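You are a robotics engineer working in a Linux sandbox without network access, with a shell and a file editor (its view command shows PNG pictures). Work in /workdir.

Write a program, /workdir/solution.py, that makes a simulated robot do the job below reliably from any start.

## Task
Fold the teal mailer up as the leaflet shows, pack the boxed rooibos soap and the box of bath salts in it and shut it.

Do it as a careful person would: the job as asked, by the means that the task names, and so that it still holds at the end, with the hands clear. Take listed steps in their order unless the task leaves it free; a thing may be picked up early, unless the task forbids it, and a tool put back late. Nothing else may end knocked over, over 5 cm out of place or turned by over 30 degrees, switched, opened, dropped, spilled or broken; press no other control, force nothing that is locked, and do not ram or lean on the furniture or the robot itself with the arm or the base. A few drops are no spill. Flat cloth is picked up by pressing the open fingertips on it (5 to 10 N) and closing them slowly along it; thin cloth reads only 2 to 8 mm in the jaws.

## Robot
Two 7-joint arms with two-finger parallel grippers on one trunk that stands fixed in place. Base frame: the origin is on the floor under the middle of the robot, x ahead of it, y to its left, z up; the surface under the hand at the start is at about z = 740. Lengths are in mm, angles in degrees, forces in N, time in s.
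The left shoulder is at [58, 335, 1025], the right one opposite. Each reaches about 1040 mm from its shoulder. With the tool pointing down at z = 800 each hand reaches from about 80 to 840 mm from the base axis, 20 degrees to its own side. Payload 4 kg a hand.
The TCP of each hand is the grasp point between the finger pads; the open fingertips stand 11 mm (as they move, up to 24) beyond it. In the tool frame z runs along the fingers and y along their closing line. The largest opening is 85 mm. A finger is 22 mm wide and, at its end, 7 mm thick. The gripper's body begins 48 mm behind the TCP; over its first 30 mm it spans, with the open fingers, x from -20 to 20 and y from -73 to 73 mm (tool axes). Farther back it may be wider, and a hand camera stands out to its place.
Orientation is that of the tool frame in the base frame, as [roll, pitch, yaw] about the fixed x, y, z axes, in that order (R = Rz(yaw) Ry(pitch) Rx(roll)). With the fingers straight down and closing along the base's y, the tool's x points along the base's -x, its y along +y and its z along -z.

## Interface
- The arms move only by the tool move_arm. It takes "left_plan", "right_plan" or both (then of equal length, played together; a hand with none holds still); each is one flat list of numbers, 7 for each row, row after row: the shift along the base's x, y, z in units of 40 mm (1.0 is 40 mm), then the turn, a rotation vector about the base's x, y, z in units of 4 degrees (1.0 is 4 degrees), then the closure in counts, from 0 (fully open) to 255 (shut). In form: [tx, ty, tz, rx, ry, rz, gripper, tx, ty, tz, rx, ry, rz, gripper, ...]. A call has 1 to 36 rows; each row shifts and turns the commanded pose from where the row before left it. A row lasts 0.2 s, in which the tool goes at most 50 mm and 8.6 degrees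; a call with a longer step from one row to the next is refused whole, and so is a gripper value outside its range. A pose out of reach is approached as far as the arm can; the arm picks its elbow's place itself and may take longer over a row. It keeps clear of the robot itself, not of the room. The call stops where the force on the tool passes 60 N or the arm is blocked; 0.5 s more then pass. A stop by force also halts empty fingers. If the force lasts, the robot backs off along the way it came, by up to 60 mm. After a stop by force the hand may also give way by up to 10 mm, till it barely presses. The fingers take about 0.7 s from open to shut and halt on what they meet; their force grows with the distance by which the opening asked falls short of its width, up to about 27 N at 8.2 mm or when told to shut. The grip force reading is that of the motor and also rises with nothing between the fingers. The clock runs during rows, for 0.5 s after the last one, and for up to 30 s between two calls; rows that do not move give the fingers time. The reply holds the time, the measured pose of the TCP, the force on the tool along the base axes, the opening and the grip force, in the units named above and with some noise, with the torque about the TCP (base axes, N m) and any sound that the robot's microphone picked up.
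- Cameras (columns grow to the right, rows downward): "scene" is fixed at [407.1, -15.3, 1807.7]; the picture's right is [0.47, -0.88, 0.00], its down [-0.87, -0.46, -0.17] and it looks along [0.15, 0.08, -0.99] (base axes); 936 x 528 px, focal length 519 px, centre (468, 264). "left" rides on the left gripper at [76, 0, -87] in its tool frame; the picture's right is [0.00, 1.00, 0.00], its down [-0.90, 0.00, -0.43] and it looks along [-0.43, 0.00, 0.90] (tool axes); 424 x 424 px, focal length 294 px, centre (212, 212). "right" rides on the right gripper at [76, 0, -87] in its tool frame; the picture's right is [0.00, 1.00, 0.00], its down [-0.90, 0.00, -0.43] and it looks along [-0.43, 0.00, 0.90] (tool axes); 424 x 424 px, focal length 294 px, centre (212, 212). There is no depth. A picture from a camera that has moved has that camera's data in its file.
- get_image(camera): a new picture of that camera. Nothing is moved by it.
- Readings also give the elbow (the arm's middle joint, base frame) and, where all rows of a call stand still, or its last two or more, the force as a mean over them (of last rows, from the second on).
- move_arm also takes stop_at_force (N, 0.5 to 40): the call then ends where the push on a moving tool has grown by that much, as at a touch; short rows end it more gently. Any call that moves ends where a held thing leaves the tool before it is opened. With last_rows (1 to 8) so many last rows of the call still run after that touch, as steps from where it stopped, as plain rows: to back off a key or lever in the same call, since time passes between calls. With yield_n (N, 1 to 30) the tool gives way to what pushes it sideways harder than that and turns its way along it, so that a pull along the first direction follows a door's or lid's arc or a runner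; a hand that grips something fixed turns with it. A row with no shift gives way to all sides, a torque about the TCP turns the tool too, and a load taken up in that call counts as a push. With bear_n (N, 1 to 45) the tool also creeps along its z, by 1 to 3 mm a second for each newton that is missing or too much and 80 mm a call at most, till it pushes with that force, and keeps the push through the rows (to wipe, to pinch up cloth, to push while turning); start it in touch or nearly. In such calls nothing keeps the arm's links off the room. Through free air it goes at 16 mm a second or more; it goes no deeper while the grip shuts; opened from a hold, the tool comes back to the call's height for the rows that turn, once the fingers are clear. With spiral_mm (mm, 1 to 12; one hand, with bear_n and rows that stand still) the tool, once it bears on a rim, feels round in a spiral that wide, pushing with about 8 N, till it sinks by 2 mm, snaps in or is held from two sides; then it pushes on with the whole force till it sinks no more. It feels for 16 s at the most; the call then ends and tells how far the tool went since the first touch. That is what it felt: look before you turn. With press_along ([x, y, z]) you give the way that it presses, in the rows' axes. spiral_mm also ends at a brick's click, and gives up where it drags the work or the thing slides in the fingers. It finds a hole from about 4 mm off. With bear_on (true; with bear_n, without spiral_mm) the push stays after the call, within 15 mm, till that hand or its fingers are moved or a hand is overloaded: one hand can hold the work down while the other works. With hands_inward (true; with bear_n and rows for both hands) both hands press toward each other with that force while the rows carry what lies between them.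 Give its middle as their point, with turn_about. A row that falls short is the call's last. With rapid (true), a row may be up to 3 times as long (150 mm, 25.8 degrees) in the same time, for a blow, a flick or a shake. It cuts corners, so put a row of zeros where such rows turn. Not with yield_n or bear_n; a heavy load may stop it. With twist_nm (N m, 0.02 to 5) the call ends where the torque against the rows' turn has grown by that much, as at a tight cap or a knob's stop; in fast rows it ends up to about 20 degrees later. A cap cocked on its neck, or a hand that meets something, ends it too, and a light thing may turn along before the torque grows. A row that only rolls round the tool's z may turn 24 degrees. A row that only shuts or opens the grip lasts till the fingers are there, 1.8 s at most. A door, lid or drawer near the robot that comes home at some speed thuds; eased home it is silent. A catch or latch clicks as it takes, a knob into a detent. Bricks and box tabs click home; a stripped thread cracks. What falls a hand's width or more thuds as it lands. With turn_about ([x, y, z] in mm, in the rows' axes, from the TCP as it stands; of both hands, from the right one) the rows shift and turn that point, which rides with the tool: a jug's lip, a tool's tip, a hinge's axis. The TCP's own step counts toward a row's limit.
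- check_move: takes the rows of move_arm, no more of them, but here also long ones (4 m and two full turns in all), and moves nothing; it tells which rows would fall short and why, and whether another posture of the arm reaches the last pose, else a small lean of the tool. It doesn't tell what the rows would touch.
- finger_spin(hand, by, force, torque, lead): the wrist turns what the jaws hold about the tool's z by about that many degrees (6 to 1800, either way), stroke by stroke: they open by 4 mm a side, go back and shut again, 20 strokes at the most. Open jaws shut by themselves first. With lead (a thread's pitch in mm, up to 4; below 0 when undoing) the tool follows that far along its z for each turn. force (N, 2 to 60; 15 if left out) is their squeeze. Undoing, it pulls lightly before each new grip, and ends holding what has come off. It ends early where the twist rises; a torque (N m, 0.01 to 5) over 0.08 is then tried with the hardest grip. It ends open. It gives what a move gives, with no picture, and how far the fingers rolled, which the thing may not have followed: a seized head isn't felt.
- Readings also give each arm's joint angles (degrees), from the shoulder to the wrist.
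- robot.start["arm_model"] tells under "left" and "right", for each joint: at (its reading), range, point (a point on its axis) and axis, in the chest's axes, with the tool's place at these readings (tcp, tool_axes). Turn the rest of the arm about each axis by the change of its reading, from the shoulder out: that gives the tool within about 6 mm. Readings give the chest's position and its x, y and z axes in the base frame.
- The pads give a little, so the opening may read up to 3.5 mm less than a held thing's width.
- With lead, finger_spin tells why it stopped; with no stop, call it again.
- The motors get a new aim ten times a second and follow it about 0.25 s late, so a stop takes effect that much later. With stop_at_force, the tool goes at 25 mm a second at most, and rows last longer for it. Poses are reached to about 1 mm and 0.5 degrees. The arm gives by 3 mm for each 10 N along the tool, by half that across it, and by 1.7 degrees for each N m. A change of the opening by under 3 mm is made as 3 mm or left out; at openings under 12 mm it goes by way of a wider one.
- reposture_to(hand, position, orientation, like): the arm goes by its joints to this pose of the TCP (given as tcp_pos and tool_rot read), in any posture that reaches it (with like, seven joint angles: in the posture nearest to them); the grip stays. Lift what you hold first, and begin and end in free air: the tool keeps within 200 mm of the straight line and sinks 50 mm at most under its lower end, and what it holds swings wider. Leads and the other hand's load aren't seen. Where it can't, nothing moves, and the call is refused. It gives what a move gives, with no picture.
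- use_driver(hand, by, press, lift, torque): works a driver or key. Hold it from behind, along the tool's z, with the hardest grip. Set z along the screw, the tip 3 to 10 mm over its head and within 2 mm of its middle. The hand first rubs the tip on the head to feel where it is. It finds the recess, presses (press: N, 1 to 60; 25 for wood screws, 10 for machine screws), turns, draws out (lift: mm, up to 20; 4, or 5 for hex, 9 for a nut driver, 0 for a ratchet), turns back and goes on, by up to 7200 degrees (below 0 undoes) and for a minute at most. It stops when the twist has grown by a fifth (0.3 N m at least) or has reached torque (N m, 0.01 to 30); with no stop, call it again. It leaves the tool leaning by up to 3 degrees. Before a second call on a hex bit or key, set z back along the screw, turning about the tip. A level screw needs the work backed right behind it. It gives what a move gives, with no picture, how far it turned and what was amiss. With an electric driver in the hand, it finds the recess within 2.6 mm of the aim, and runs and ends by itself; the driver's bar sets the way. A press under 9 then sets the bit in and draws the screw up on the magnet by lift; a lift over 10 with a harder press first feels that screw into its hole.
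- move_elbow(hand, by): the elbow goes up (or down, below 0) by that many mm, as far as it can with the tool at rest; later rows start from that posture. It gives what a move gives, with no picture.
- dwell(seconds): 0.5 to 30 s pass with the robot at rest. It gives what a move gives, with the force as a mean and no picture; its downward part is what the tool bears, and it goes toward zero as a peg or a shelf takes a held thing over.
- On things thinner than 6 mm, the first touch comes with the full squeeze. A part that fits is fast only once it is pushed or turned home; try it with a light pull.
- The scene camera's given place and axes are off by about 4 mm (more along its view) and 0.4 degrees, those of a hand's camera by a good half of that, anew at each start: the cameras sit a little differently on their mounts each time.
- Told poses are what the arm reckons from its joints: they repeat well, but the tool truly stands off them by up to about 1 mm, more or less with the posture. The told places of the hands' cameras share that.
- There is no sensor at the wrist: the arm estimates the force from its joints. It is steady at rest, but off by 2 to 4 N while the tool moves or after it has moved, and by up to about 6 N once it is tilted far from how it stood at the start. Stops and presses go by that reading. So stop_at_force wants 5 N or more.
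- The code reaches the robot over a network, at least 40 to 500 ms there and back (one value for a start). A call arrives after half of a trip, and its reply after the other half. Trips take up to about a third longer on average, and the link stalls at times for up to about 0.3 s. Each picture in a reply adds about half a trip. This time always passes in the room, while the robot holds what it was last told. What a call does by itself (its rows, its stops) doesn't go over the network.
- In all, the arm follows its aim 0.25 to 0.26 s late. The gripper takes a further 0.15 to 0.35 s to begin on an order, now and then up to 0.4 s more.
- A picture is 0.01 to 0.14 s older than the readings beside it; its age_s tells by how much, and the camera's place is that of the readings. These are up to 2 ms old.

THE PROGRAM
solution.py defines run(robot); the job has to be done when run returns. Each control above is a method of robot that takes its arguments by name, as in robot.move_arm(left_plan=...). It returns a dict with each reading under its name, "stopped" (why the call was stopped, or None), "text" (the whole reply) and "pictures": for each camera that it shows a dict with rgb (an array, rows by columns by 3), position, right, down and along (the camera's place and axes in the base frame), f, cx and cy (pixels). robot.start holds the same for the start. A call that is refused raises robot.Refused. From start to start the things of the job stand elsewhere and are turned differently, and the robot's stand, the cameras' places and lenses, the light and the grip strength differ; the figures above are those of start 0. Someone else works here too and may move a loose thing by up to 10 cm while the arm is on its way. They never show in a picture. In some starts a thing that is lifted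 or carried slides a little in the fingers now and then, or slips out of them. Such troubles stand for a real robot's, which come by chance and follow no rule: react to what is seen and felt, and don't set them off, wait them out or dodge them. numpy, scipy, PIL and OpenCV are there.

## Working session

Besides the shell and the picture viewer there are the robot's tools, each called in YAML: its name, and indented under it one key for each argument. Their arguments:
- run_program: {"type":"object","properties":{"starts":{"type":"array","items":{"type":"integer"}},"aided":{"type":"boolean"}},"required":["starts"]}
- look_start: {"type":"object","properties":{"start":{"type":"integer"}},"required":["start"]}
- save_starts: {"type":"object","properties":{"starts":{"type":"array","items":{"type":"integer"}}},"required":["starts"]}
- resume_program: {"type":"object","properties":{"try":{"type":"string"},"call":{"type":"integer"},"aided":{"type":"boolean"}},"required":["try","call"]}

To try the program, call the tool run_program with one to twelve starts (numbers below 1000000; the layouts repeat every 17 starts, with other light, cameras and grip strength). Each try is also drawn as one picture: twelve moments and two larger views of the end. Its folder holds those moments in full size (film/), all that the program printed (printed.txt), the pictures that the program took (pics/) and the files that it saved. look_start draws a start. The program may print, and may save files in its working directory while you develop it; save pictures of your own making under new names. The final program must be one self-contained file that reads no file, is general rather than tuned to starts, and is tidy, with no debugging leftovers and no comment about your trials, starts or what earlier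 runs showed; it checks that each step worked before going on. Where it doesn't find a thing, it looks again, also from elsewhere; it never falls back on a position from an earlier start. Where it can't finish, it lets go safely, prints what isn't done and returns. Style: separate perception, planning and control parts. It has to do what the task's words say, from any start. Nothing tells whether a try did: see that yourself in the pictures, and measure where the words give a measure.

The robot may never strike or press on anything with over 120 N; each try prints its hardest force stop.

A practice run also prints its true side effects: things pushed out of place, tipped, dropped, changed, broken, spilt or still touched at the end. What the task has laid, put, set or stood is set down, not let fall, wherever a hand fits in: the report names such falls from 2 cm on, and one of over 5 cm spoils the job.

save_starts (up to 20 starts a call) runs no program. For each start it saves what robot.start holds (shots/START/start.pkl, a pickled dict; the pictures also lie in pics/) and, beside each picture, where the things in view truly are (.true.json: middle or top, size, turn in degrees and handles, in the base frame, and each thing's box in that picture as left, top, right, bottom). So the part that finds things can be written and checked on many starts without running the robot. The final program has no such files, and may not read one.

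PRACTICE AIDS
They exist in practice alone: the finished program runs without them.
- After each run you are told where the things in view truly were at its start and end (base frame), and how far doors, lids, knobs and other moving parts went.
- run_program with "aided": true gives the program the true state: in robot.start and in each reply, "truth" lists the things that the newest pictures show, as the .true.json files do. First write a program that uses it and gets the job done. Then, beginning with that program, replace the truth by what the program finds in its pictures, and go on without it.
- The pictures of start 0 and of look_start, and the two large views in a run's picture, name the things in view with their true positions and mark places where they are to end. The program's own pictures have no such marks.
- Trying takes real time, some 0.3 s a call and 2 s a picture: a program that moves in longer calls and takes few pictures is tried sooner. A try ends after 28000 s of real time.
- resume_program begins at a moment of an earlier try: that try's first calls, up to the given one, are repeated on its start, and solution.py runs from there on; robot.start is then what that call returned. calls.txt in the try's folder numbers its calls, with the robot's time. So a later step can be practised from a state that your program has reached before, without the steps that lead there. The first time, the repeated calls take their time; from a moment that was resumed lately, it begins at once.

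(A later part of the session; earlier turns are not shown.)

```bash
cd /workdir && cat src/a_geo.py src/d_ctl.py
```

```text
import re

import cv2
import numpy as np
from scipy.ndimage import distance_transform_edt, map_coordinates
from scipy.spatial.transform import Rotation as Rot

HANDS = ('left', 'right')
SIDE = {'left': -1, 'right': 1}
OTHER = {'left': 'right', 'right': 'left'}
TABLE = 740.0
UP = np.array([0.0, 0.0, 1.0])
SHOULDER = {'left': np.array([58.0, 335.0, 1025.0]), 'right': np.array([58.0, -335.0, 1025.0])}


def sin(a):
    return np.sin(np.radians(a))


def cos(a):
    return np.cos(np.radians(a))


def turn(axis, a):
    return Rot.from_euler(axis, a, degrees=True)


def vec(*x):
    return np.array(x, float)


def tool(side=0.0, fore=0.0, yaw=0.0):
    """Tool attitude in the mailer's axes. The fingers point down and the camera faces the front;
    the hand is rolled by yaw, then leans by side toward +x and by fore toward the front."""
    down = Rot.from_euler('xyz', [180, 0, 180], degrees=True)
    return turn('x', fore) * turn('y', side) * turn('z', yaw + 90) * down


def tip_reach(opening):
    """How far the fingertips stand beyond the TCP."""
    return np.sqrt(57.5 ** 2 - (opening / 2 - 5.7) ** 2) - 33.0


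def tip_extent(attitude, direction):
    """How far the end of the shut fingers reaches from its middle along a direction."""
    d = attitude.inv().apply(direction)
    return 11 * abs(d[0]) + 7 * abs(d[1])


def stretch(hand, pose):
    """The distance from the shoulder to the wrist."""
    return np.linalg.norm(pose[0] - pose[1].apply(310 * UP) - SHOULDER[hand])


class Frame:
    """Axes on the table top; the mailer's have x to its right and y toward its lid."""

    def __init__(self, x, y, yaw):
        self.origin = vec(x, y, TABLE)
        self.yaw = yaw
        self.rot = turn('z', yaw)

    def world(self, p):
        return self.origin + self.rot.apply(np.array(p, float))

    def local(self, p):
        return self.rot.inv().apply(np.array(p, float) - self.origin)

    def moved(self, x, y, yaw):
        return Frame(*self.world((x, y, 0))[:2], self.yaw + yaw)

    def near(self, other, distance, angle):
        return np.linalg.norm(self.origin - other.origin) < distance and abs((self.yaw - other.yaw + 90) % 180 - 90) < angle

    def pose(self, tip, attitude, opening=0.0):
        """The TCP pose that puts the middle of the fingertips at tip."""
        rot = self.rot * attitude
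        return self.world(tip) - rot.apply([0, 0, tip_reach(opening)]), rot, opening

    def touch(self, point, attitude, direction, height=None):
        """The pose in which the shut fingers, going along direction, just touch at point."""
        tip = np.array(point, float) - np.array(direction, float) * tip_extent(attitude, direction)
        if height is not None:
            tip[2] = height + tip_extent(attitude, -UP)
        return self.pose(tip, attitude)


SQUARE = Frame(0, 0, -90)


# ---------------------------------------------------------------- control

class Trouble(Exception):
    """A step did not work."""


class Slipped(Exception):
    """The carton has left the fingers."""


def attempts(complaint, count=3):
    yield from range(count)
    raise Trouble(complaint)


class Arms:
    """Carries out the planner's orders and keeps track of what the arms were told."""

    JOINT_GIVE = np.array([0.72, 0.72, 1.0, 1.0, 2.7, 2.7, 2.7]) * 1e-6

    def __init__(self, robot):
        self.robot = robot
        self.state = robot.start
        self.model = robot.start['arm_model']
        self.aim = {hand: (*self.measured(hand), min(self.opening(hand), 85.0)) for hand in HANDS}
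        self.clicks = 0
        self.unsure = set()

    def measured(self, hand):
        return np.array(self.state[hand + '_tcp_pos']), Rot.from_euler('xyz', self.state[hand + '_tool_rot'], degrees=True)

    def opening(self, hand):
        return self.state[hand + '_opening']

    def tip(self, hand):
        p, rot = self.measured(hand)
        return p + rot.apply(tip_reach(self.opening(hand)) * UP)

    def holds(self, hand):
        return self.opening(hand) > self.aim[hand][2] + 1.3

    def give(self, hand):
        """The fingertip's compliance (mm/N, base axes) in the present posture."""
        model = self.model[hand]
        rot, shift, points, axes = Rot.identity(), np.zeros(3), [], []
        for q, at, point, axis in zip(self.state[hand + '_joint angles'], model['at'], model['point'], model['axis']):
            point, axis = np.array(point), np.array(axis) / np.linalg.norm(axis)
            points.append(rot.apply(point) + shift)
            axes.append(rot.apply(axis))
            step = Rot.from_rotvec(axis * np.radians(q - at))
            shift, rot = shift + rot.apply(point - step.apply(point)), rot * step
        along = self.measured(hand)[1].apply(UP)
        lever = np.cross(axes, rot.apply(model['tcp']) + shift + 24 * along - np.array(points))
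        return (lever.T * self.JOINT_GIVE) @ lever + 0.12 * np.eye(3) + 0.24 * np.outer(along, along)

    def pushing(self, hand, pose, force):
        """The aim that makes the fingertip stand at pose while it pushes with a force (base axes).
        An aim too far beyond the pose would make the arm stop as blocked."""
        beyond = self.give(hand) @ force
        return pose[0] + beyond * min(1, 35 / (np.linalg.norm(beyond) + 1e-9)), *pose[1:]

    def play(self, step):
        for action, arguments in step:
            getattr(self, action)(**arguments)

    def rows(self, hand, path):
        last, speed, rows = self.aim[hand], 220.0, []
        for item in path:
            if np.isscalar(item):
                speed = item
            elif isinstance(item[0], str):
                rows += [last] * round(item[1] / 0.2)
            else:
                step, spin = item[0] - last[0], (item[1] * last[1].inv()).as_rotvec()
                roll = np.linalg.norm(step) < 1e-6 and np.linalg.norm(np.cross(spin, last[1].apply(UP))) < 1e-6
                need = max(np.linalg.norm(step) / (speed * 0.2), np.degrees(np.linalg.norm(spin)) / (23 if roll else 8.4))
                n = max(1, int(np.ceil(need - 1e-3)))
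                rows += [(last[0] + step * k / n, Rot.from_rotvec(spin * k / n) * last[1], item[2]) for k in range(1, n + 1)]
                last = item
        return rows

    def move(self, left=None, right=None, carrying=False, **options):
        rows = {hand: self.rows(hand, path) for hand, path in zip(HANDS, (left, right)) if path}
        count = max(map(len, rows.values()))
        for first in range(0, count, 36):
            plans = {hand + '_plan': [] for hand in rows}
            for hand, poses in rows.items():
                for k in range(first, min(first + 36, count)):
                    (p, rot, opening), (was, was_rot, _) = poses[min(k, len(poses) - 1)], self.aim[hand]
                    row = *(p - was) / 40, *np.degrees((rot * was_rot.inv()).as_rotvec()) / 4, round(np.clip(255 - 3 * opening, 0, 255))
                    plans[hand + '_plan'] += map(float, row)
                    self.aim[hand] = p, rot, opening
            self.state = self.robot.move_arm(**plans, **options)
            text, why = self.state['text'], self.state['stopped']
            self.clicks += text.count('click')
            short = re.findall(r'(left|right) hand out of reach.*', text)
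            if why or short:
                self.settle(HANDS if why else short)
            if max(map(float, re.findall(r'short by ([\d.]+) mm', text)), default=0) > 12:
                raise Trouble('a hand cannot reach its place')
            if why and 'left the tool' in why:
                if carrying:
                    raise Slipped
                done = first + int(re.search(r'stopped in row (\d+)', text).group(1))
                return self.move(**{hand: rows[hand][min(done, len(rows[hand])) - 1:] for hand in rows}, **options)
            if why and 'as was asked' in why:
                return
            if why:
                raise Trouble(why)

    def settle(self, hands):
        """After a stop, the arms aim at about where they are."""
        self.unsure.update(hands)
        for hand in hands:
            self.aim[hand] = *self.measured(hand), self.aim[hand][2]

    def anchor(self):
        """With the hands in free air, make sure again of what they aim at."""
        for hand in sorted(self.unsure):
            self.reposture(hand, self.aim[hand], self.state[hand + '_joint angles'])

    def reposture(self, hand, pose, like):
        self.state = self.robot.reposture_to(hand=hand, position=[float(x) for x in pose[0]], like=[float(q) for q in like],
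                                             orientation=[float(a) for a in pose[1].as_euler('xyz', degrees=True)])
        self.aim[hand] = *pose[:2], self.aim[hand][2]
        self.unsure.discard(hand)

    def raise_elbow(self, hand):
        """Long rolls of the hand swing its elbow toward the other arm; this puts it back."""
        try:
            self.state = self.robot.move_elbow(hand=hand, by=300)
        except self.robot.Refused:
            pass

    def let_go(self):
        """Set down a carton that is still held, open the fingers and lift both hands clear."""
        self.settle(HANDS)

        def lifted(hand, by, wider=0):
            return self.measured(hand)[0] + by * UP, self.aim[hand][1], min(85, self.opening(hand) + wider)

        steps = [lambda: self.move(right=[(*lifted('right', -120)[:2], self.aim['right'][2])], stop_at_force=6)] \
            if self.holds('right') and self.opening('right') > 35 else []
        steps.append(lambda: self.move(**{hand: [lifted(hand, 1, 16), wait(0.8)] for hand in HANDS}))
        steps += [lambda hand=hand: self.move(**{hand: [lifted(hand, 130)]}, stop_at_force=15) for hand in HANDS]
        for step in steps:
            try:
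                step()
            except (Trouble, self.robot.Refused):
                pass


class Job:
    """Does the steps in their order, and looks or feels whether each one has worked."""

    def __init__(self, robot):
        self.robot = robot
        self.arms = Arms(robot)
        self.eyes = Eyes(robot)
        self.plan = Planner(self.arms)
        self.play = self.arms.play
        self.folds = {}
        self.board = self.edge = None

    def stages(self):
        return [('lay the blank straight', self.place_blank), ('fold the front wall', self.front_wall), ('fold the back wall', self.back_wall),
                ('fold the ears', self.ears), ('fold the right side', self.right_side), ('fold the left side', self.left_side),
                ('pack the soap', lambda: self.pack('soap', -30)), ('pack the bath salts', lambda: self.pack('salts', 32)),
                ('fold the wings and the tuck flap', self.lid_flaps), ('shut the lid', self.shut)]

    def look(self, *cameras):
        return self.eyes.look(self.arms.state, cameras or CAMERAS)

    def locate(self, views, trusted=True):
        """Bring the mailer's frame up to date, searching for it where it has moved. A trusted frame is known by touch
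        and stands unless the pictures clearly differ; they tell little about the y of upright walls."""
        frame, share = fit_mailer(views, self.plan.frame, self.folds, (8, 8, 3), self.eyes.doubt)
        if share < 0.6:
            other, better = fit_mailer(views, find_mailer(views[0], frame, self.folds), self.folds, (10, 10, 4), self.eyes.doubt)
            if better > share + 0.15:
                frame, share = other, better
        known = self.plan.frame
        x, y, _ = known.local(frame.origin)
        if trusted and abs(y) < (9 if 'right top' in self.folds else 5) and abs(frame.yaw - known.yaw) < 1.5:
            frame = known.moved(x * (abs(x) > 2), 0, 0)
        if share > 0.4:
            self.plan.frame = frame

    def centre(self, trusted):
        for _ in attempts('the front wall is not where it is seen'):
            self.locate(self.look(), trusted)
            self.play(self.plan.pinch_front())
            found, wall = self.arms.holds('right'), self.plan.frame.local(self.arms.tip('right'))[1]
            self.play(self.plan.leave_front())
            if found:
                self.plan.frame = self.plan.frame.moved(0, wall + 59, 0)
                return
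            self.play(self.plan.leave_mailer())
            trusted = False

    def stands(self, folds, *cameras):
        """Look whether these folds have kept about these angles. Returns those that have not."""
        views = self.look('scene', *cameras)
        self.folds.update(folds)
        low = {name: fold_seen(views, self.plan.frame, self.folds, name, 0.65 * angle) for name, angle in folds.items()}
        low = {name: angle for name, angle in low.items() if angle is not None}
        self.folds.update(low)
        self.locate(views)
        return low

    def survey(self):
        views = self.eyes.views(self.robot.start['pictures'], self.arms.state)
        self.play(self.plan.unwind())
        for aside in None, (420, 330), (520, 170):
            if aside:
                self.play(self.plan.stand_aside(*aside))
                views = self.look()
            blank, self.board, self.edge = find_blank(views), find_board(views), table_edge(views)
            if blank and self.board:
                self.plan.frame = fit_mailer(views, blank, {}, (20, 20, 6))[0]
                return
        raise Trouble('the blank or the board is not in sight')

    def blank_seen(self):
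        views = self.look()
        blank = find_blank(views)
        return views, fit_mailer(views, blank or self.plan.frame, {}, (20, 20, 6))[0]

    def place_blank(self):
        self.survey()
        for _ in attempts('the blank does not come to lie straight', 5):
            self.play(self.plan.hover())
            expected, self.plan.frame = self.plan.frame, self.blank_seen()[1]
            if not self.plan.frame.near(expected, 25, 8):
                continue
            goal = work_place(self.board, self.edge, True)
            self.play(self.plan.drag(goal))
            views, self.plan.frame = self.blank_seen()
            if self.plan.frame.near(goal, 8, 2):
                self.plan.frame = self.eyes.calibrate(views, goal, {}, (1.5, 2, 0.8))
                return

    def front_wall(self):
        for k in attempts('the front wall does not stay up'):
            self.play(self.plan.front_wall(25 + 4 * k))
            if not self.stands({'front': 76}, 'right'):
                self.plan.frame = self.eyes.calibrate(self.look(), self.plan.frame, self.folds, (1.5, 0.7, 0.3))
                return

    def back_wall(self):
        for k in attempts('the back wall does not stay up'):
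            self.play(self.plan.raise_lid())
            self.play(self.plan.back_wall(16 + 4 * k))
            if not self.stands({'back': 72}, 'left'):
                return
            self.play(self.plan.hands_up())

    def ears(self):
        self.folds.update(front=73, back=67, lid=0)
        for hand in HANDS:
            if hand == 'right':
                self.play(self.plan.swap())
            todo = [f'{hand} back ear', f'{hand} front ear']
            for _ in attempts('an ear does not stay folded'):
                for ear in todo:
                    self.play(self.plan.ear(hand, ear.split()[1]))
                todo = list(self.stands(dict.fromkeys(todo, 84), hand))
                if not todo:
                    break

    def raise_side(self, hand):
        for k in attempts(f'the {hand} side does not come up', 4):
            self.play(self.plan.crease_side(hand, 17 + 3 * k))
            self.play(self.plan.pinch_side(hand))
            if self.arms.holds(hand):
                self.play(self.plan.raise_side(hand))
                self.folds[hand + ' inner'] = 39
                if not self.stands({hand + ' outer': 42}, hand):
                    return
            self.play(self.plan.unpinch_side(hand))

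    def lock_side(self, hand):
        clicks = self.arms.clicks
        self.play(self.plan.roll_side(hand))
        for _ in attempts(f'the {hand} side does not click home', 5):
            self.play(self.plan.press_side(hand))
            if self.arms.clicks > clicks:
                break
            self.play(self.plan.ease_side(hand))
        self.play(self.plan.leave_side(hand))
        self.folds.update({'front': 90, 'back': 90, 'lid': -5, **{f'{hand} {part}': 90 for part in ('outer', 'top', 'inner', 'front ear', 'back ear')}})

    def right_side(self):
        self.raise_side('right')
        self.play(self.plan.clamp_ears())
        self.lock_side('right')

    def left_side(self):
        self.play(self.plan.slide(work_place(self.board, self.edge, False)))
        self.arms.anchor()
        self.centre(trusted=False)
        self.play(self.plan.hold_right())
        self.raise_side('left')
        self.lock_side('left')
        self.play(self.plan.clear_hands())
        self.arms.anchor()

    def find(self, name):
        """Find a carton and hover over it."""
        middle = self.board.origin
        places = middle, (middle + self.plan.frame.origin) / 2, middle + (110, -60, 0), middle + (-90, -60, 0)
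        apart = np.abs(self.plan.frame.local(np.dstack([GRID, GRID[..., 0]]).reshape(-1, 3))[:, :2] / (100, 61)).max(1) > 1
        allowed = (np.linalg.norm(GRID - middle[:2], axis=2) < 380) & (GRID[..., 0] > self.edge) & apart.reshape(GRID.shape[:2])
        for place in places:
            self.play(self.plan.look_down(place))
            carton = find_carton(self.look('right'), name, allowed)
            for _ in range(3):
                if not carton:
                    break
                self.play(self.plan.over_carton(carton))
                views = self.look('right')
                expected, carton = carton, find_carton(views, name, allowed)
                if carton and carton.near(expected, 20, 15):
                    return max((fit_carton(views, name, carton, foot) for foot in (BOARD[2], 0)), key=lambda fit: fit[1])[0]
        raise Trouble(f'the {name} carton is not in sight')

    def pick(self, name):
        width = CARTONS[name][1][1]
        for _ in attempts(f'the {name} carton cannot be grasped', 4):
            carton = self.find(name)
            self.play(self.plan.feel_down(carton, width))
            foot = self.arms.tip('right')[2] - TABLE + 0.5
            if foot < BOARD[2] + 6:
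                self.play(self.plan.grasp(carton, foot, width))
                if self.arms.holds('right') and self.arms.opening('right') < width + 4:
                    return
            self.play(self.plan.release(carton, foot + GRIP_HEIGHT, width))

    def slid(self, name):
        """How far the held carton has slid toward the mailer's back."""
        if not self.arms.holds('right'):
            raise Slipped
        rot = self.arms.measured('right')[1] * turn('y', 180)
        x, share = fit_held(self.look('right')[0], name, self.arms.tip('right') + rot.apply((GRIP_OFFSET, 0, -GRIP_HEIGHT)), rot)
        return x[0] if share > 0.4 and abs(x[0]) > 3 else 0.0

    def put(self, name, x):
        self.play(self.plan.bring())
        self.locate(self.look())
        y = 4.0
        for _ in attempts(f'the {name} carton does not go into the mailer'):
            self.play(self.plan.over_mailer(x, y))
            y = 4.0 - self.slid(name)
            self.play(self.plan.lower(x, y))
            if self.arms.tip('right')[2] - TABLE < 20:
                break
            self.play(self.plan.back_out(x, y, self.arms.aim['right'][2]))
        self.play(self.plan.back_out(x, y, CARTONS[name][1][1] + 4))
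        self.play(self.plan.leave_mailer())

    def pack(self, name, x):
        for _ in attempts(f'the {name} carton keeps slipping', 4):
            self.pick(name)
            try:
                return self.put(name, x)
            except Slipped:
                self.play(self.plan.lift_empty())

    def pinch_tuck(self, hand, bend, opening):
        for _ in attempts('the tuck flap cannot be pinched'):
            self.play(self.plan.pinch_tuck(hand, bend, opening))
            if self.arms.holds(hand):
                return
            self.play(self.plan.leave_tuck(hand, bend))
            self.locate(self.look())

    def wing(self, hand):
        for _ in attempts(f'the {hand} wing does not stay folded'):
            self.play(self.plan.wing(hand))
            if not self.stands({hand + ' wing': 92}, hand):
                return

    def lid_flaps(self):
        self.arms.anchor()
        self.centre(trusted=True)
        self.play(self.plan.turn_to_tuck())
        self.pinch_tuck('right', 0, 60)
        self.play(self.plan.bend_tuck())
        self.folds['tuck'] = 50
        self.wing('left')
        self.pinch_tuck('left', 50, 26)
        self.play(self.plan.pass_tuck())
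        self.wing('right')

    def shut(self):
        self.play(self.plan.shut_lid())
        self.folds.update(tuck=91, lid=89)
        views = self.look()
        self.locate(views, trusted=False)
        if fold_seen(views, self.plan.frame, self.folds, 'lid', 84) is not None:
            raise Trouble('the lid does not stay shut')


def run(robot):
    job = Job(robot)
    stages = job.stages()
    try:
        while stages:
            stages[0][1]()
            stages.pop(0)
    except (Trouble, robot.Refused) as why:
        job.arms.let_go()
        print(f'Stopped: {why}. Not done: {", ".join(name for name, _ in stages)}.')
    else:
        print('The mailer is folded, packed and shut.')
```

```bash
cd /workdir && cat src/b_see.py; cat dev/log.py dev/resume.py dev/x2.py dev/show.sh dev/res.py; ls runs | tail -20
```

```text
# ---------------------------------------------------------------- shapes

CARD = 3.0
BOARD = vec(130, 180, 8)
CARTONS = {'soap': ('orange', vec(82, 52, 19)), 'salts': ('green', vec(100, 46, 18))}


def dense(corners, step=5.0):
    """Points along the rim of a polygon."""
    corners = np.array(corners, float)
    return np.vstack([np.linspace(a, b, int(np.linalg.norm(b - a) / step) + 1, endpoint=False)
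                      for a, b in zip(corners, np.roll(corners, -1, 0))])


def lay_out():
    """The blank's panels: their parent, the way out from the crease, the crease's distance and the rim."""
    def across(half):
        return half + [(-x, y) for x, y in half[::-1]]

    tuck = [(82.5, 236.6)] + [(60.5 + 22 * cos(a), 271 + 22 * sin(a)) for a in range(0, 91, 15)]
    notch = [(11 * cos(a), 11 * sin(a) - 121.5) for a in (0, 30, 60)]
    ear = [(95, 119.5), (123, 117.5), (149.5, 104), (149.5, 66), (146, 62), (95, 62)]
    wing = [(87.3, 124), (100, 128.5), (110, 136), (125, 153), (141, 177), (141, 211), (87.3, 229)]
    panels = {'floor': (None, (0, 1), 0, across([(98.2, -59), (98.2, 59)])),
              'front': ('floor', (0, -1), 59, across([(95, -59), (95, -121.5)] + notch)),
              'back': ('floor', (0, 1), 59, across([(95, 59), (95, 122)])),
              'lid': ('back', (0, 1), 122, across([(87.3, 122), (87.3, 236.6)])),
              'tuck': ('lid', (0, 1), 236.6, across(tuck))}
    for side, s in SIDE.items():
        for name, parent, crease, rim in (
                ('front ear', 'front', 95, [(x, -y) for x, y in ear]), ('back ear', 'back', 95, ear), ('wing', 'lid', 87.3, wing),
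                ('outer', 'floor', 98.2, [(98.2, -60), (161.3, -60), (161.3, 60), (98.2, 60)]),
                ('top', side + ' outer', 161.3, [(161.3, -57), (168, -57), (168, 57), (161.3, 57)]),
                ('inner', side + ' top', 168, [(168, -56.5), (229.5, -53), (229.5, 53), (168, 56.5)])):
            panels[f'{side} {name}'] = parent, (s, 0), crease, [(s * x, y) for x, y in rim]
    return {name: (parent, vec(*out, 0), crease, dense([(x, y, CARD / 2) for x, y in rim]))
            for name, (parent, out, crease, rim) in panels.items()}


PANELS = lay_out()


def mailer_faces(frame, folds, eye):
    """The rims of those faces of the mailer that are turned toward eye; folds gives the creases' angles."""
    placed, faces = {None: (frame.rot.as_matrix(), frame.origin)}, []
    for name, (parent, out, crease, rim) in PANELS.items():
        rot, shift = placed[parent]
        if folds.get(name):
            pivot = out * crease + UP * CARD / 2
            step = Rot.from_rotvec(np.cross(out, UP) * np.radians(folds[name])).as_matrix()
            rot, shift = rot @ step, shift + rot @ (pivot - step @ pivot)
        placed[name] = rot, shift
        points, normal = rim @ rot.T + shift, rot[:, 2]
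        faces.append(points + normal * np.sign(normal @ (eye - points[0])) * CARD / 2)
    return faces


def block_faces(foot, rot, size):
    """The rims of the top and the sides of a block; foot is the middle of its underside."""
    ring = size[:2] / 2 * np.array([(1, 1), (-1, 1), (-1, -1), (1, -1)])
    low, high = ([(x, y, z) for x, y in ring] for z in (0, size[2]))
    return [foot + rot.apply(dense(face, 3)) for face in [high] + [[low[k - 1], low[k], high[k], high[k - 1]] for k in range(4)]]


# ---------------------------------------------------------------- perception

CAMERAS = {'scene': (4.0, 0.4), 'left': (2.5, 0.25), 'right': (2.5, 0.25)}
HUES = {'teal': (158, 205, 0.27), 'green': (85, 158, 0.2), 'orange': (5, 27, 0.27), 'wood': (27, 50, 0.2)}
CELL = 4.0
GRID = np.stack(np.meshgrid(np.arange(100, 1100, CELL), np.arange(-650, 750, CELL), indexing='ij'), -1)


def disc(radius):
    return cv2.getStructuringElement(cv2.MORPH_ELLIPSE, (2 * int(radius) + 1,) * 2)


def grown(mask, radius):
    return cv2.dilate(mask.astype(np.uint8), disc(radius)) > 0


def closed(mask, radius):
    return ~grown(~grown(mask, radius), radius)


def opened(mask, radius):
    return grown(~grown(~mask, radius), radius)


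def filled(mask):
    """Every patch of a mask, filled out to its convex hull."""
    result = np.zeros(mask.shape, np.uint8)
    for rim in cv2.findContours(closed(mask, 2).astype(np.uint8), cv2.RETR_EXTERNAL, cv2.CHAIN_APPROX_SIMPLE)[0]:
        cv2.fillConvexPoly(result, cv2.convexHull(rim), 1)
    return result > 0


def robot_balls(state):
    """Balls (centre, radius) that cover both arms."""
    balls = []
    for hand in HANDS:
        tcp, elbow = np.array(state[hand + '_tcp_pos']), np.array(state[hand + '_elbow'])
        rot = Rot.from_euler('xyz', state[hand + '_tool_rot'], degrees=True)
        half, wrist = state[hand + '_opening'] / 2, tcp - rot.apply(310 * UP)
        parts = [((x, s * y, z), r) for s in (-1, 1) for x in (-5, 5)
                 for y, z, r in ((half + 4, tip_reach(2 * half) - 5, 10), (half + 5, 5, 11), (half + 8, -8, 14), (half * 0.8 + 16, -24, 20),
                                 (half * 0.5 + 30, -42, 24), (half * 0.2 + 42, -60, 24))]
        parts += [((0, 0, -66), 26), ((76, 0, -100), 30), ((40, 0, -115), 30), ((0, 0, -105), 42)]
        balls += [(tcp + rot.apply(p), r) for p, r in parts]
        for a, b, r in ((tcp - rot.apply(140 * UP), wrist, 58), (wrist, elbow, 78), (elbow, SHOULDER[hand], 90)):
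            balls += [(p, r) for p in np.linspace(a, b, 12)]
    return balls


class View:
    """A picture with its camera's place, sorted into colours; free marks what the robot doesn't hide."""

    def __init__(self, camera, picture, state, error):
        self.camera = camera
        self.told = np.array(picture['position'], float), np.array([picture[k] for k in ('right', 'down', 'along')], float)
        self.focal, self.centre = picture['f'], vec(picture['cx'], picture['cy']) - 0.5
        rgb = cv2.GaussianBlur(np.asarray(picture['rgb'], np.float32), (0, 0), 0.7)
        self.shape = rgb.shape[:2]
        self.correct(error)
        self.free = ~self.cover(robot_balls(state))
        plain = (np.ptp(rgb, axis=2) < 0.25 * rgb[..., 1]) & (rgb[..., 1] > 70)
        if plain.mean() > 0.02:
            white = np.median(rgb[plain] / rgb[plain][:, 1:2], axis=0)
            rgb = rgb / white
        hue, depth, value = cv2.split(cv2.cvtColor(rgb + 6, cv2.COLOR_RGB2HSV))
        self.colours = {name: (hue > low) & (hue < high) & (depth > least) for name, (low, high, least) in HUES.items()}
        self.colours['pale'] = (depth < 0.14) & (value > 0.5 * np.percentile(value, 90))

    def correct(self, error):
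        """Take the camera to sit off its told place by error (mm and degrees, in its own axes)."""
        self.error = error
        self.eye = self.told[0] + error[:3] @ self.told[1]
        self.axes = Rot.from_rotvec(np.radians(error[3:])).as_matrix() @ self.told[1]

    def project(self, points):
        p = (points - self.eye) @ self.axes.T
        depth = np.maximum(p[..., 2], 10)
        return self.centre + self.focal * p[..., :2] / depth[..., None], depth

    def sample(self, image, pixels):
        return map_coordinates(np.asarray(image, np.float32), [pixels[..., 1], pixels[..., 0]], order=1)

    def draw(self, faces):
        mask = np.zeros(self.shape, np.uint8)
        for face in faces:
            pixels, depth = self.project(face)
            if (depth > 10).sum() > 2:
                cv2.fillPoly(mask, [np.round(pixels[depth > 10] * 16).astype(np.int32)], 1, shift=4)
        return mask > 0

    def cover(self, balls):
        rims = []
        for centre, radius in balls:
            ray = centre - self.eye
            if np.linalg.norm(ray) > radius + 5:
                across = np.linalg.svd(ray[None])[2][1:]
                rims.append(centre + radius * np.array([(cos(a), sin(a)) for a in range(0, 360, 20)]) @ across)
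        return self.draw(rims)

    def from_above(self, image, height):
        """An image as it lies on the grid at a height over the table, zero where the robot hides it."""
        pixels, depth = self.project(np.dstack([GRID, np.full(GRID.shape[:2], TABLE + height)]))
        return self.sample(image * self.free, pixels) * (depth > 10)


def search(evidence, outline, yaws, band=4):
    """Where a flat shape best covers the positive evidence on the grid, with negative evidence round it.
    outline(yaw) gives its faces about the origin. Returns its frame and the share that is borne out."""
    reach = int(max(np.linalg.norm(face[:, :2], axis=1).max() for face in outline(yaws[0])) / CELL) + band + 2
    evidence = cv2.copyMakeBorder(np.clip(evidence, -1, 1).astype(np.float32), *[reach] * 4, cv2.BORDER_CONSTANT, value=0)
    best = None, -np.inf
    for yaw in yaws:
        shape = np.zeros((2 * reach + 1,) * 2, np.uint8)
        for face in outline(yaw):
            cv2.fillPoly(shape, [np.round((face[:, 1::-1] / CELL + reach) * 16).astype(np.int32)], 1, shift=4)
        around = grown(shape, band) & (shape == 0)
        scores = cv2.matchTemplate(evidence, (0.5 * shape / shape.sum() - 0.5 * around / around.sum()).astype(np.float32), cv2.TM_CCORR)
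        at = np.unravel_index(scores.argmax(), scores.shape)
        if scores[at] > best[1]:
            best = Frame(*GRID[at], yaw), scores[at]
    return best


def align(views, masks, shape, spread, scales=(8, 3, 1.2)):
    """Fit a shape's outline to the rims of masks. shape(x, view) gives its faces for the unknowns x, which are
    near zero within spread. Returns x and the share of the visible outline that then lies on the rims."""
    fields = [(distance_transform_edt(~m) - distance_transform_edt(m) + m - 0.5).astype(np.float32) for m in masks]
    x = np.zeros(len(spread))

    def outline(view):
        faces = shape(x, view)
        pixels, depth = view.project(np.vstack(faces))
        slit = max(1, min(8, 2.5 * view.focal / np.median(depth)))
        rim = grown(~closed(view.draw(faces), slit), 2) & ~grown(~view.free, 2)
        rim[:4] = rim[-4:] = rim[:, :4] = rim[:, -4:] = False
        return (view.sample(rim, pixels) > 0.5) & (depth > 40)

    def gaps(x):
        found = []
        for view, field, keep in zip(views, fields, kept):
            pixels, depth = view.project(np.vstack(shape(x, view))[keep])
            pixels = np.clip(pixels, 0, np.array(view.shape[::-1]) - 1)
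            found.append(view.sample(field, pixels) / np.maximum(view.focal / depth, 1))
        return np.concatenate(found)

    for scale in scales:
        kept = [outline(view) for view in views]
        if sum(map(np.sum, kept)) < 25:
            return x, 0.0
        for _ in range(4):
            gap = gaps(x)
            slope = np.array([(gaps(x + d) - gap) / d.sum() for d in np.diag(np.minimum(spread, 1) * 0.2)]).T
            weight = 1 / (1 + (gap / scale) ** 2) ** 2 / (4 * scale)
            x = x - np.linalg.solve((slope.T * weight) @ slope + np.diag(1 / spread ** 2), slope.T @ (weight * gap) + x / spread ** 2)
    return x, np.mean(abs(gaps(x)) < 2.5)


def votes(views, wanted, height, against=None):
    """The views' evidence on the grid: positive where they show a wanted colour, negative where they show another."""
    total = 0
    for view in views:
        yes = np.any([view.colours[c] for c in wanted], 0)
        no = ~yes if against is None else np.any([view.colours[c] for c in against], 0)
        total = total + view.from_above(yes * 1.0 - no, height)
    return total


def rectangle(size):
    return lambda yaw: block_faces(np.zeros(3), turn('z', yaw), size)[:1]


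def find_blank(views):
    frame, score = search(votes(views, ['teal'], CARD), lambda yaw: [turn('z', yaw).apply(p[3]) for p in PANELS.values()], range(-270, 90, 3))
    return frame if score > 0.5 else None


def find_mailer(view, near, folds):
    """Search the scene camera's view for the partly folded mailer."""
    def outline(yaw):
        faces = mailer_faces(Frame(*near.origin[:2], yaw), folds, view.eye)
        return [view.eye + (face - view.eye) * (TABLE - view.eye[2]) / (face[:, 2:] - view.eye[2]) - near.origin for face in faces]

    evidence = np.where(np.linalg.norm(GRID - near.origin[:2], axis=2) < 420, votes([view], ['teal'], 0), -1)
    return search(evidence, outline, near.yaw + np.arange(-45, 46, 3))[0]


def fit_mailer(views, frame, folds, spread, doubt=1.0):
    """Refine the mailer's frame (within spread) along with its folds and the cameras' errors (the scene camera's
    within doubt times their usual size). Returns the frame and the share of the outline that agrees with it."""
    errors = [view.error for view in views]

    def shape(x, view):
        k = views.index(view)
        view.correct(errors[k] + x[3 + len(folds):].reshape(-1, 6)[k])
        return mailer_faces(frame.moved(*x[:3]), dict(zip(folds, x[3:3 + len(folds)] + list(folds.values()))), view.eye)

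    loose = [1 if angle == 90 or name == 'lid' else 4 for name, angle in folds.items()]
    spread = np.concatenate([spread, loose] + [np.repeat(CAMERAS[view.camera], 3) * (doubt if view.camera == 'scene' else 1) for view in views])
    x, share = align(views, [closed(view.colours['teal'], 1) for view in views], shape, spread)
    return frame.moved(*x[:3]), share


def fold_seen(views, frame, folds, name, least):
    """The angle of a fold where the pictures show it to be under least, else None."""
    angles, against = np.append(np.arange(least, -5, -10)[::-1], np.arange(least + 5, 101, 5)), []
    for angle in angles:
        area = 0
        for view in views:
            shape = view.draw(mailer_faces(frame, {**folds, name: angle}, view.eye))
            wrong = np.where(shape, view.colours['pale'], view.colours['teal']) & view.free
            area += wrong.sum() * (np.linalg.norm(frame.origin - view.eye) / view.focal) ** 2
        against.append(area)
    against = np.array(against)
    return angles[against.argmin()] if against[angles >= least].min() - against.min() > 400 else None


def find_board(views):
    frame, score = search(votes(views, ['wood', 'orange', 'green'], BOARD[2], ['pale', 'teal']), rectangle(BOARD), range(0, 180, 4))
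    return frame if score > 0.4 else None


def table_edge(views):
    """How far ahead the table top begins."""
    top = np.clip(votes(views, ['pale', 'teal'], 0), -1, 1)[:, abs(GRID[0, :, 1] - 100) < 400].sum(1)
    return GRID[np.argmax(np.cumsum(-top[:150])), 0, 0]


def carton_mask(view, colour, faces, margin):
    """The coloured rim of a carton with the label inside it, as far as it lies near these faces."""
    near = grown(view.draw(faces), min(40, margin * view.focal / np.linalg.norm(faces[0].mean(0) - view.eye)))
    mask = opened(view.colours[colour] & near & view.free, view.camera != 'scene')
    hull = np.zeros(view.shape, np.uint8)
    if mask.any():
        cv2.fillConvexPoly(hull, cv2.convexHull(cv2.findNonZero(mask.astype(np.uint8))), 1)
    return hull > 0


def find_carton(views, name, allowed):
    """Search the allowed part of the grid for a carton that lies flat. Returns its frame, or None."""
    colour, size = CARTONS[name]
    evidence = sum(view.from_above(2.0 * filled(view.colours[colour] & view.free) - 1, size[2] + 4) for view in views)
    frame, score = search(np.where(allowed, evidence, -1), rectangle(size), range(0, 180, 5), band=3)
    return frame if score > 0.55 else None


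def fit_carton(views, name, frame, foot):
    """Refine the frame of a carton that lies foot above the table. Returns it and the share that agrees."""
    colour, size = CARTONS[name]

    def shape(x, view=None):
        at = frame.moved(*x)
        return block_faces(at.origin + foot * UP, at.rot, size)

    x, share = align(views, [carton_mask(view, colour, shape((0, 0, 0)), 9) for view in views], shape, vec(10, 10, 8), (4, 1.5))
    return frame.moved(*x), share


def fit_held(view, name, foot, rot):
    """How far a held carton has slid along its length and upward, and how far it is tipped."""
    colour, size = CARTONS[name]

    def shape(x, view=None):
        return block_faces(foot + rot.apply((x[0], 0, x[1])), rot * turn('y', x[2]), size)

    return align([view], [carton_mask(view, colour, shape((0, 0, 0)), 14)], shape, vec(8, 3, 4), (6, 3, 1.5))


class Eyes:
    """Takes pictures, and learns from the flat blank how the cameras sit on their mounts."""

    def __init__(self, robot):
        self.robot = robot
        self.errors = {camera: np.zeros(6) for camera in CAMERAS}
        self.doubt = 1.0

    def views(self, pictures, state):
        return [View(camera, picture, state, self.errors[camera]) for camera, picture in pictures.items()]

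    def look(self, state, cameras):
        return self.views({camera: self.robot.get_image(camera=camera)['pictures'][camera] for camera in cameras}, state)

    def calibrate(self, views, frame, folds, spread):
        """frame is where the fingers take the blank to be; returns it as the cameras amend it."""
        for view in views:
            view.correct(np.zeros(6))
        frame = fit_mailer(views, frame, folds, spread)[0]
        self.errors.update({view.camera: view.error for view in views})
        self.doubt = 0.07
        return frame

# ---- development aids
import json,sys,pickle,time,os
np.set_printoptions(precision=1,suppress=True,linewidth=200)
MID={'front ear':(121.2,-89.2),'back ear':(121.2,89.2),'outer wall':(130,0),'wall top':(164.8,0),'inner wall':(199.1,0),'lid wing':(110.3,180.1),'lid':(0,179.5),'tuck flap':(0,264.9),'front wall':(0,-90.4),'back wall':(0,90.6)}
def true_frame(T):
    M={'front wall':(0,-59),'back wall':(0,59),'left outer wall':(-98.2,0),'right outer wall':(98.2,0)}
    a=[];b=[]
    for n,p in M.items():
        if 'teal mailer '+n in T: a.append(p); b.append(T['teal mailer '+n]['pivot'][:2])
    if 'teal mailer' in T: a.append((0,0)); b.append(T['teal mailer']['centre'][:2])
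    for n,t in T.items():
        if 'now' in t and t['centre'][2]<742.5 and n.startswith('teal'):
            k=n[12:]; sg=-1 if 'left' in k else 1; c=MID[k.replace('left ','').replace('right ','')]
            a.append((sg*c[0],c[1])); b.append(t['centre'][:2])
    if len(a)<2: return None
    a=np.array(a)@[1,1j]; b=np.array(b)@[1,1j]; r=np.sum((b-b.mean())*np.conj(a-a.mean())); r/=abs(r); o=b.mean()-r*a.mean()
    return Frame(o.real,o.imag,np.degrees(np.angle(r)))
class Spy:
    def __init__(s,robot):
        s.robot=robot; s.Refused=robot.Refused; s.start=dict(robot.start); s.n=RESUME['call'] if RESUME else 0; s.job=None; s.truth={}; s.note(robot.start); s.was=None
        if 'left_tcp_pos' not in s.start: s.start.update(robot.dwell(seconds=0.5)); s.n+=1
        if 'arm_model' not in s.start: s.start['arm_model']=ARM_MODEL
    def note(s,r):
        if r.get('truth'): s.truth={x['name']:x for x in r['truth']}
    def save(s,**k):
        J=s.job
        with open('log.jsonl','a') as f: f.write(json.dumps(dict(n=s.n,frame=[*J.plan.frame.origin[:2],J.plan.frame.yaw],folds=J.folds,doubt=J.eyes.doubt,errors={c:list(e) for c,e in J.eyes.errors.items()},
            board=J.board and [*J.board.origin[:2],J.board.yaw],edge=J.edge,held=J.plan.held and [list(J.plan.held[0]),list(J.plan.held[1].as_quat()),0],
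            aim={h:[list(a[0]),list(a[1].as_quat()),float(a[2])] for h,a in J.arms.aim.items()},**k),default=float)+'\n')
    def tell(s,r,hands):
        J=s.job; A=J.arms; F=J.plan.frame; old=A.state; A.state=r; i=F.rot.inv()
        for h in hands:
            print(f"   #{s.n} t={r['time_s']} {h[0]}",F.local(A.tip(h)),'e',i.apply(A.measured(h)[0]-A.aim[h][0]),'F',i.apply(r[h+'_contact_force']),'w',A.opening(h),np.round(r[h+'_joint angles']).astype(int))
        A.state=old
        extra=[l[:200] for l in r['text'].split('\n') if l and not l.startswith(('left_','right_','chest','time_s','left joints','right joints','stops so far'))]
        if extra: print('  TXT',s.n,extra)
    def move_arm(s,**k):
        s.n+=1; r=s.robot.move_arm(**k); s.tell(r,[h for h in HANDS if h+'_plan' in k]); s.save(stopped=bool(r['stopped'])); return r
    def reposture_to(s,**k):
        s.n+=1; r=s.robot.reposture_to(**k); print('   reposture'); s.tell(r,[k['hand']]); return r
    def move_elbow(s,**k):
        s.n+=1; r=s.robot.move_elbow(**k); s.tell(r,[k['hand']]); return r
    def get_image(s,camera):
        s.n+=1; r=s.robot.get_image(camera=camera); s.note(r)
        s.save(cam=camera,truth=r.get('truth'),state={k:v for k,v in s.job.arms.state.items() if k.startswith(('left_','right_'))}); return r
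    def __getattr__(s,k): return getattr(s.robot,k)
    def angles(s):
        sh=lambda n:''.join(w[0] for w in n.split()[2:]) if n.split()[2]!='lid' else 'lid'
        return ' '.join(f"{sh(n)}={t['now']:.0f}" for n,t in sorted(s.truth.items()) if 'now' in t and n.startswith('teal') and abs(t['now'])>1.5)
SPY=None; TAIL=1
def off(F,T): return f"{T.local(F.origin)[:2]} {(F.yaw-T.yaw+90)%180-90:.1f}" if T and F else None
NAMES={'soap':'boxed rooibos soap','salts':'box of bath salts'}
def spy_on():
    g=globals()
    def wrap(name,after):
        f=g[name]
        def w(*a,**k):
            t=time.process_time(); r=f(*a,**k); print('  ',name,after(r,*a,**k),'%.1fs'%(time.process_time()-t)); return r
        g[name]=w
    wrap('fit_mailer',lambda r,v,F,*a:f"{[x.camera[0] for x in v]} was {off(F,true_frame(SPY.truth))} now {off(r[0],true_frame(SPY.truth))} share {r[1]:.2f} moved {off(r[0],F)}")
    wrap('search',lambda r,*a,**k:'%.2f'%r[1])
    wrap('fold_seen',lambda r,v,F,folds,name,least:f"{name} {r}")
    def cf(name):
        t=SPY.truth.get(NAMES[name]); return t and Frame(*t['centre'][:2],t['yaw'])
    wrap('find_carton',lambda r,v,name,al:f"{name} {r and r.origin[:2]} err {off(r,cf(name))}")
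    wrap('fit_carton',lambda r,v,name,F,foot:f"{name} foot {foot} err {off(r[0],cf(name))} share {r[1]:.2f}")
    def held(r,v,name,foot,rot):
        t=SPY.truth.get(NAMES[name]); return f"{r[0]} share {r[1]:.2f} true {t and (rot.inv().apply(t['centre']-foot)-[0,0,t['size'][2]/2],t['tilt'])}"
    wrap('fit_held',held)
    wrap('find_board',lambda r,v:r and (r.origin[:2],r.yaw))
    play=Arms.play
    def p(s,step):
        print('step',getattr(step,'__name__','-'),f'#{SPY.n}'); return play(s,step)
    Arms.play=p
    look=Eyes.look
    def l(s,state,cams):
        r=look(s,state,cams); F=SPY.job.plan.frame
        print(f'  see #{SPY.n}',SPY.angles(),[(n,F.local(SPY.truth[m]['centre']),round(SPY.truth[m]['yaw']-F.yaw),SPY.truth[m]['tilt']) for n,m in NAMES.items() if m in SPY.truth and 'left outer' in SPY.job.folds]); return r
    Eyes.look=l
    init=Job.__init__
    def i(s,robot):
        init(s,robot); SPY.job=s
        if RESUME and 'aim' in RESUME:
            R=RESUME; s.plan.frame=Frame(*R['frame']); s.folds=R['folds']; s.eyes.doubt=R['doubt']; s.eyes.errors={c:np.array(e) for c,e in R['errors'].items()}
            s.board=R['board'] and Frame(*R['board']); s.edge=R['edge']; pose=lambda a:(np.array(a[0]),Rot.from_quat(a[1]),a[2]); s.plan.held=R['held'] and pose(R['held'])
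            s.arms.aim={h:pose(a) for h,a in R['aim'].items()}
            if R.get('stopped'): s.arms.settle(HANDS)
    Job.__init__=i
    stages=Job.stages
    Job.stages=lambda s:(g['custom'](s,stages(s)) if 'custom' in g else stages(s))
_run=run
def run(robot):
    global SPY
    SPY=Spy(robot); spy_on(); out=sys.stdout; sys.stdout=open('dev.txt','w',buffering=1)
    try: _run(SPY)
    finally: sys.stdout=out; print(''.join(open('dev.txt').readlines()[-TAIL:])[:160*TAIL])
RESUME={'call': 10, 'n': 10, 'frame': [464.26902512259886, 239.2015233721495, -89.69711380135647], 'folds': {}, 'doubt': 0.07, 'errors': {'scene': [5.045384405302976, -1.2037823586382825, -1.876404143676358, 0.19396915342788457, -0.3804678610517545, -0.07323145571731711], 'left': [-0.5978556014949148, -0.17468721446069146, -2.025330957419082, 0.02031465877873462, 0.10889029397167158, 0.05068320038937859], 'right': [0.7120456689120291, 0.5963460899983861, -2.78499365163025, 0.05140533789498177, 0.04389714131996565, 0.020063631673002683]}, 'board': [484.0, -146.0, 36], 'edge': 292.0, 'held': None, 'aim': {'left': [[389.99999999999994, 407.517570892756, 874.2167807552994], [-0.7071067811865475, 0.7071067811865476, 4.3297802811774664e-17, -4.3297802811774664e-17], 0.0], 'right': [[540.0, 70.51757089275603, 874.2167807552994], [0.7071067811865475, 0.7071067811865476, 4.329780281177467e-17, 4.329780281177466e-17], 0.0]}, 'cam': 'right'}
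TAIL=1
def custom(job, stages):
    return stages[1:3]
#!/bin/bash
# usage: show.sh run from-pattern lines
awk -v pat="$2" '$0~pat{p=1} p' /workdir/runs/$1/dev.txt | sed -E 's/ t=[0-9.]+//; s/ +/ /g; s/\[ /[/g; s/array//g' | cut -c1-${W:-150} | head -${3:-40}
"""usage: res.py [try call] : writes dev/resume.py"""
import sys,json,os
R=None
if len(sys.argv)>1:
    t,c=sys.argv[1],int(sys.argv[2]); R=dict(call=c)
    L=[json.loads(l) for l in open(f'/workdir/runs/{t}/log.jsonl')]; A=[l for l in L if l['n']<=c]; B=[l for l in L if l['n']>c]
    R.update({k:v for k,v in A[-1].items() if k not in('truth','state')})
    if B and 'cam' in A[-1]: R.update({k:B[0][k] for k in('frame','folds','doubt','errors','board')})
open('/workdir/dev/resume.py','w').write(f'RESUME={R!r}\n'); print(R and {k:R[k] for k in('n','frame','folds')})
049_start3
050_start3
051_start3
052_start3
053_start3
054_start10
054_start2
055_start0
055_start1
055_start4
055_start5
056_start4
057_start4
058_start0
058_start2
058_start4
058_start5
058_start6
058_start7
059_start4
```

```bash
cd /workdir && W=200 dev/show.sh 059_start4 "step" 60; ls runs/059_start4 runs/059_start4/film runs/059_start4/pics
```

```text
step front_wall #10
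 #11 l [-59.7 24.3 93.7] e [0.5 -0.7 -0.9] F [-2. -1.5 1.8] w 0.0 [26 50 67 107 -65 84 -24]
 #11 r [60.3 -145.1 71.8] e [0.3 -0.2 1.8] F [-0.2 0.7 -2.7] w 0.0 [46 51 -34 75 30 62 97]
 #12 l [-59.8 24.5 94.5] e [0.3 -0.4 -0.1] F [-0. -0.5 0. ] w 0.0 [3 36 26 106 -45 61 -41]
 TXT 12 ['left hand out of reach, approached as far as the arm can: row 1']
 #13 l [14.9 23.9 6.8] e [0.8 2.7 16.9] F [-0.5 -2.2 35.5] w 0.0 [7 44 18 111 -58 46 -35]
 #13 r [30.6 -133.4 0.5] e [0.6 -0. 2. ] F [0.5 1.1 -3.3] w 0.0 [49 60 -31 70 32 58 97]
 #14 l [14.9 23.9 6.8] e [0.2 11.8 22.3] F [-0.7 9.2 43.2] w 0.0 [6 44 17 113 -60 44 -32]
 #14 r [30.2 -132.6 0.9] e [-1.9 -21. 0.3] F [3.8 -23.2 -0.2] w 0.0 [48 62 -33 67 31 61 100]
 #15 r [33.2 -102.8 37.9] e [-0.2 0.7 1.9] F [1. -0.5 -3.4] w 0.0 [46 59 -33 65 31 64 102]
 #16 l [14.8 23.6 7.1] e [1.7 3.8 17.1] F [0.7 -0.1 35.1] w 0.0 [7 44 17 111 -58 46 -34]
 #16 r [30.7 -34.1 36.7] e [-0.2 -2.8 4.1] F [3. -4.2 4.1] w 0.0 [28 58 -40 78 32 39 110]
 #17 l [-119.9 9.2 104.2] e [0. -0.8 0.4] F [-0.3 -1.2 1.1] w 0.0 [0 33 29 106 -39 61 -40]
 #17 r [129.7 -99.5 102.7] e [-0.3 0.6 1.4] F [-0.5 1. -1.3] w 0.0 [27 42 -40 92 28 48 106]
 see #19 fw=78 []
 fold_seen front None 0.0s
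 fit_mailer ['s', 'r'] was [-0.4 0.7] 0.1 now [-1.4 -0.5] 0.0 share 0.99 moved [-1. -1.2] -0.1 0.2s
 see #22 fw=78 []
 fit_mailer ['s', 'l', 'r'] was [-0.4 0.7] 0.1 now [0.4 0.5] -0.0 share 0.99 moved [0.8 -0.2] -0.1 0.3s
step raise_lid #22
 #23 l [-130.4 9.4 111.7] e [-0.4 -0.6 -0.2] F [-0.6 -1.8 0.5] w 0.0 [-53 47 -67 104 39 58 128]
 #23 r [79.3 -9.6 97.9] e [-0.7 0.3 1.5] F [0.6 1. -3.3] w 0.0 [38 39 -19 102 48 14 91]
 #24 l [-129.3 9. 111.7] e [0.7 -1.1 -0.2] F [0.9 -0.8 0.6] w 0.0 [-26 29 -18 105 -1 48 166]
 TXT 24 ['left hand out of reach, approached as far as the arm can: row 1']
 #25 l [-29.4 312.8 1.9] e [0.6 -0.1 1.9] F [-0. -3.8 4.4] w 0.0 [2 66 -10 48 12 58 144]
 #25 r [-5.3 -22.1 16.3] e [-0.3 -0.1 1.9] F [1.3 1.7 -2.4] w 0.0 [52 51 -8 91 50 11 81]
 #26 l [-30. 304.7 2.3] e [-0.4 5.3 4.2] F [-0.2 9.4 2.4] w 0.0 [1 64 -10 54 12 53 143]
 #26 r [-4.4 -22.1 6.4] e [-9.2 -0.6 23.5] F [1.7 -2.5 24.2] w 0.0 [56 52 -2 93 51 4 78]
 #27 l [-29.8 312.5 5.6] e [0.2 -0.4 0.6] F [-1.8 -1.9 1.5] w 0.0 [2 66 -10 48 12 58 144]
 #28 l [-30. 110.5 140.4] e [-0. -1.1 0. ] F [0.1 0.9 0.3] w 0.0 [-1 31 -12 94 11 47 139]
step back_wall #28
 #29 l [-29.3 136.7 3.4] e [0.7 -0.2 1.2] F [1.3 -0. 3. ] w 0.0 [15 64 37 64 -42 81 22]
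 #30 l [-29.9 143. 3.8] e [0.1 -1. -0. ] F [-0.3 -0.3 3.1] w 0.0 [14 65 36 62 -42 82 22]
 #30 r [-4.6 -21.9 6.4] e [-9. 0.3 23.3] F [2. -2.7 24.4] w 0.0 [56 52 -2 93 52 4 78]
 #31 l [-29.7 70.7 47.6] e [0.3 1.3 -0.3] F [-0.1 5. -1.2] w 0.0 [17 60 38 69 -38 90 21]
 #32 l [-29.4 31.4 33.4] e [0.5 1.8 5. ] F [1.1 6.1 8.3] w 0.0 [17 61 36 73 -37 90 22]
 #33 l [-184.1 125.4 31.6] e [0.9 0.4 -0.3] F [-2. -1.8 1.6] w 0.0 [-17 66 29 63 -54 92 36]
 see #35 bw=74 fw=78 []
 fold_seen back None 0.0s
 fit_mailer ['s', 'l'] was [0.7 1.1] -0.6 now [1. -0.] 0.2 share 0.99 moved [0.3 -1.1] 0.7 0.2s
The mailer is folded, packed and shut.
runs/059_start4:
calls.txt
dev.txt
film
film.png
log.jsonl
pics
printed.txt
solution.py

runs/059_start4/film:
00_0s.png
01_13s.png
02_21s.png
03_33s.png
04_45s.png
05_47s.png
06_54s.png
07_68s.png
08_74s.png
09_86s.png
10_95s.png
11_97s.png

runs/059_start4/pics:
013_right.json
013_right.png
025_scene.json
025_scene.png
026_right.json
026_right.png
027_scene.json
027_scene.png
028_left.json
028_left.png
029_right.json
029_right.png
048_scene.json
048_scene.png
049_left.json
049_left.png
```

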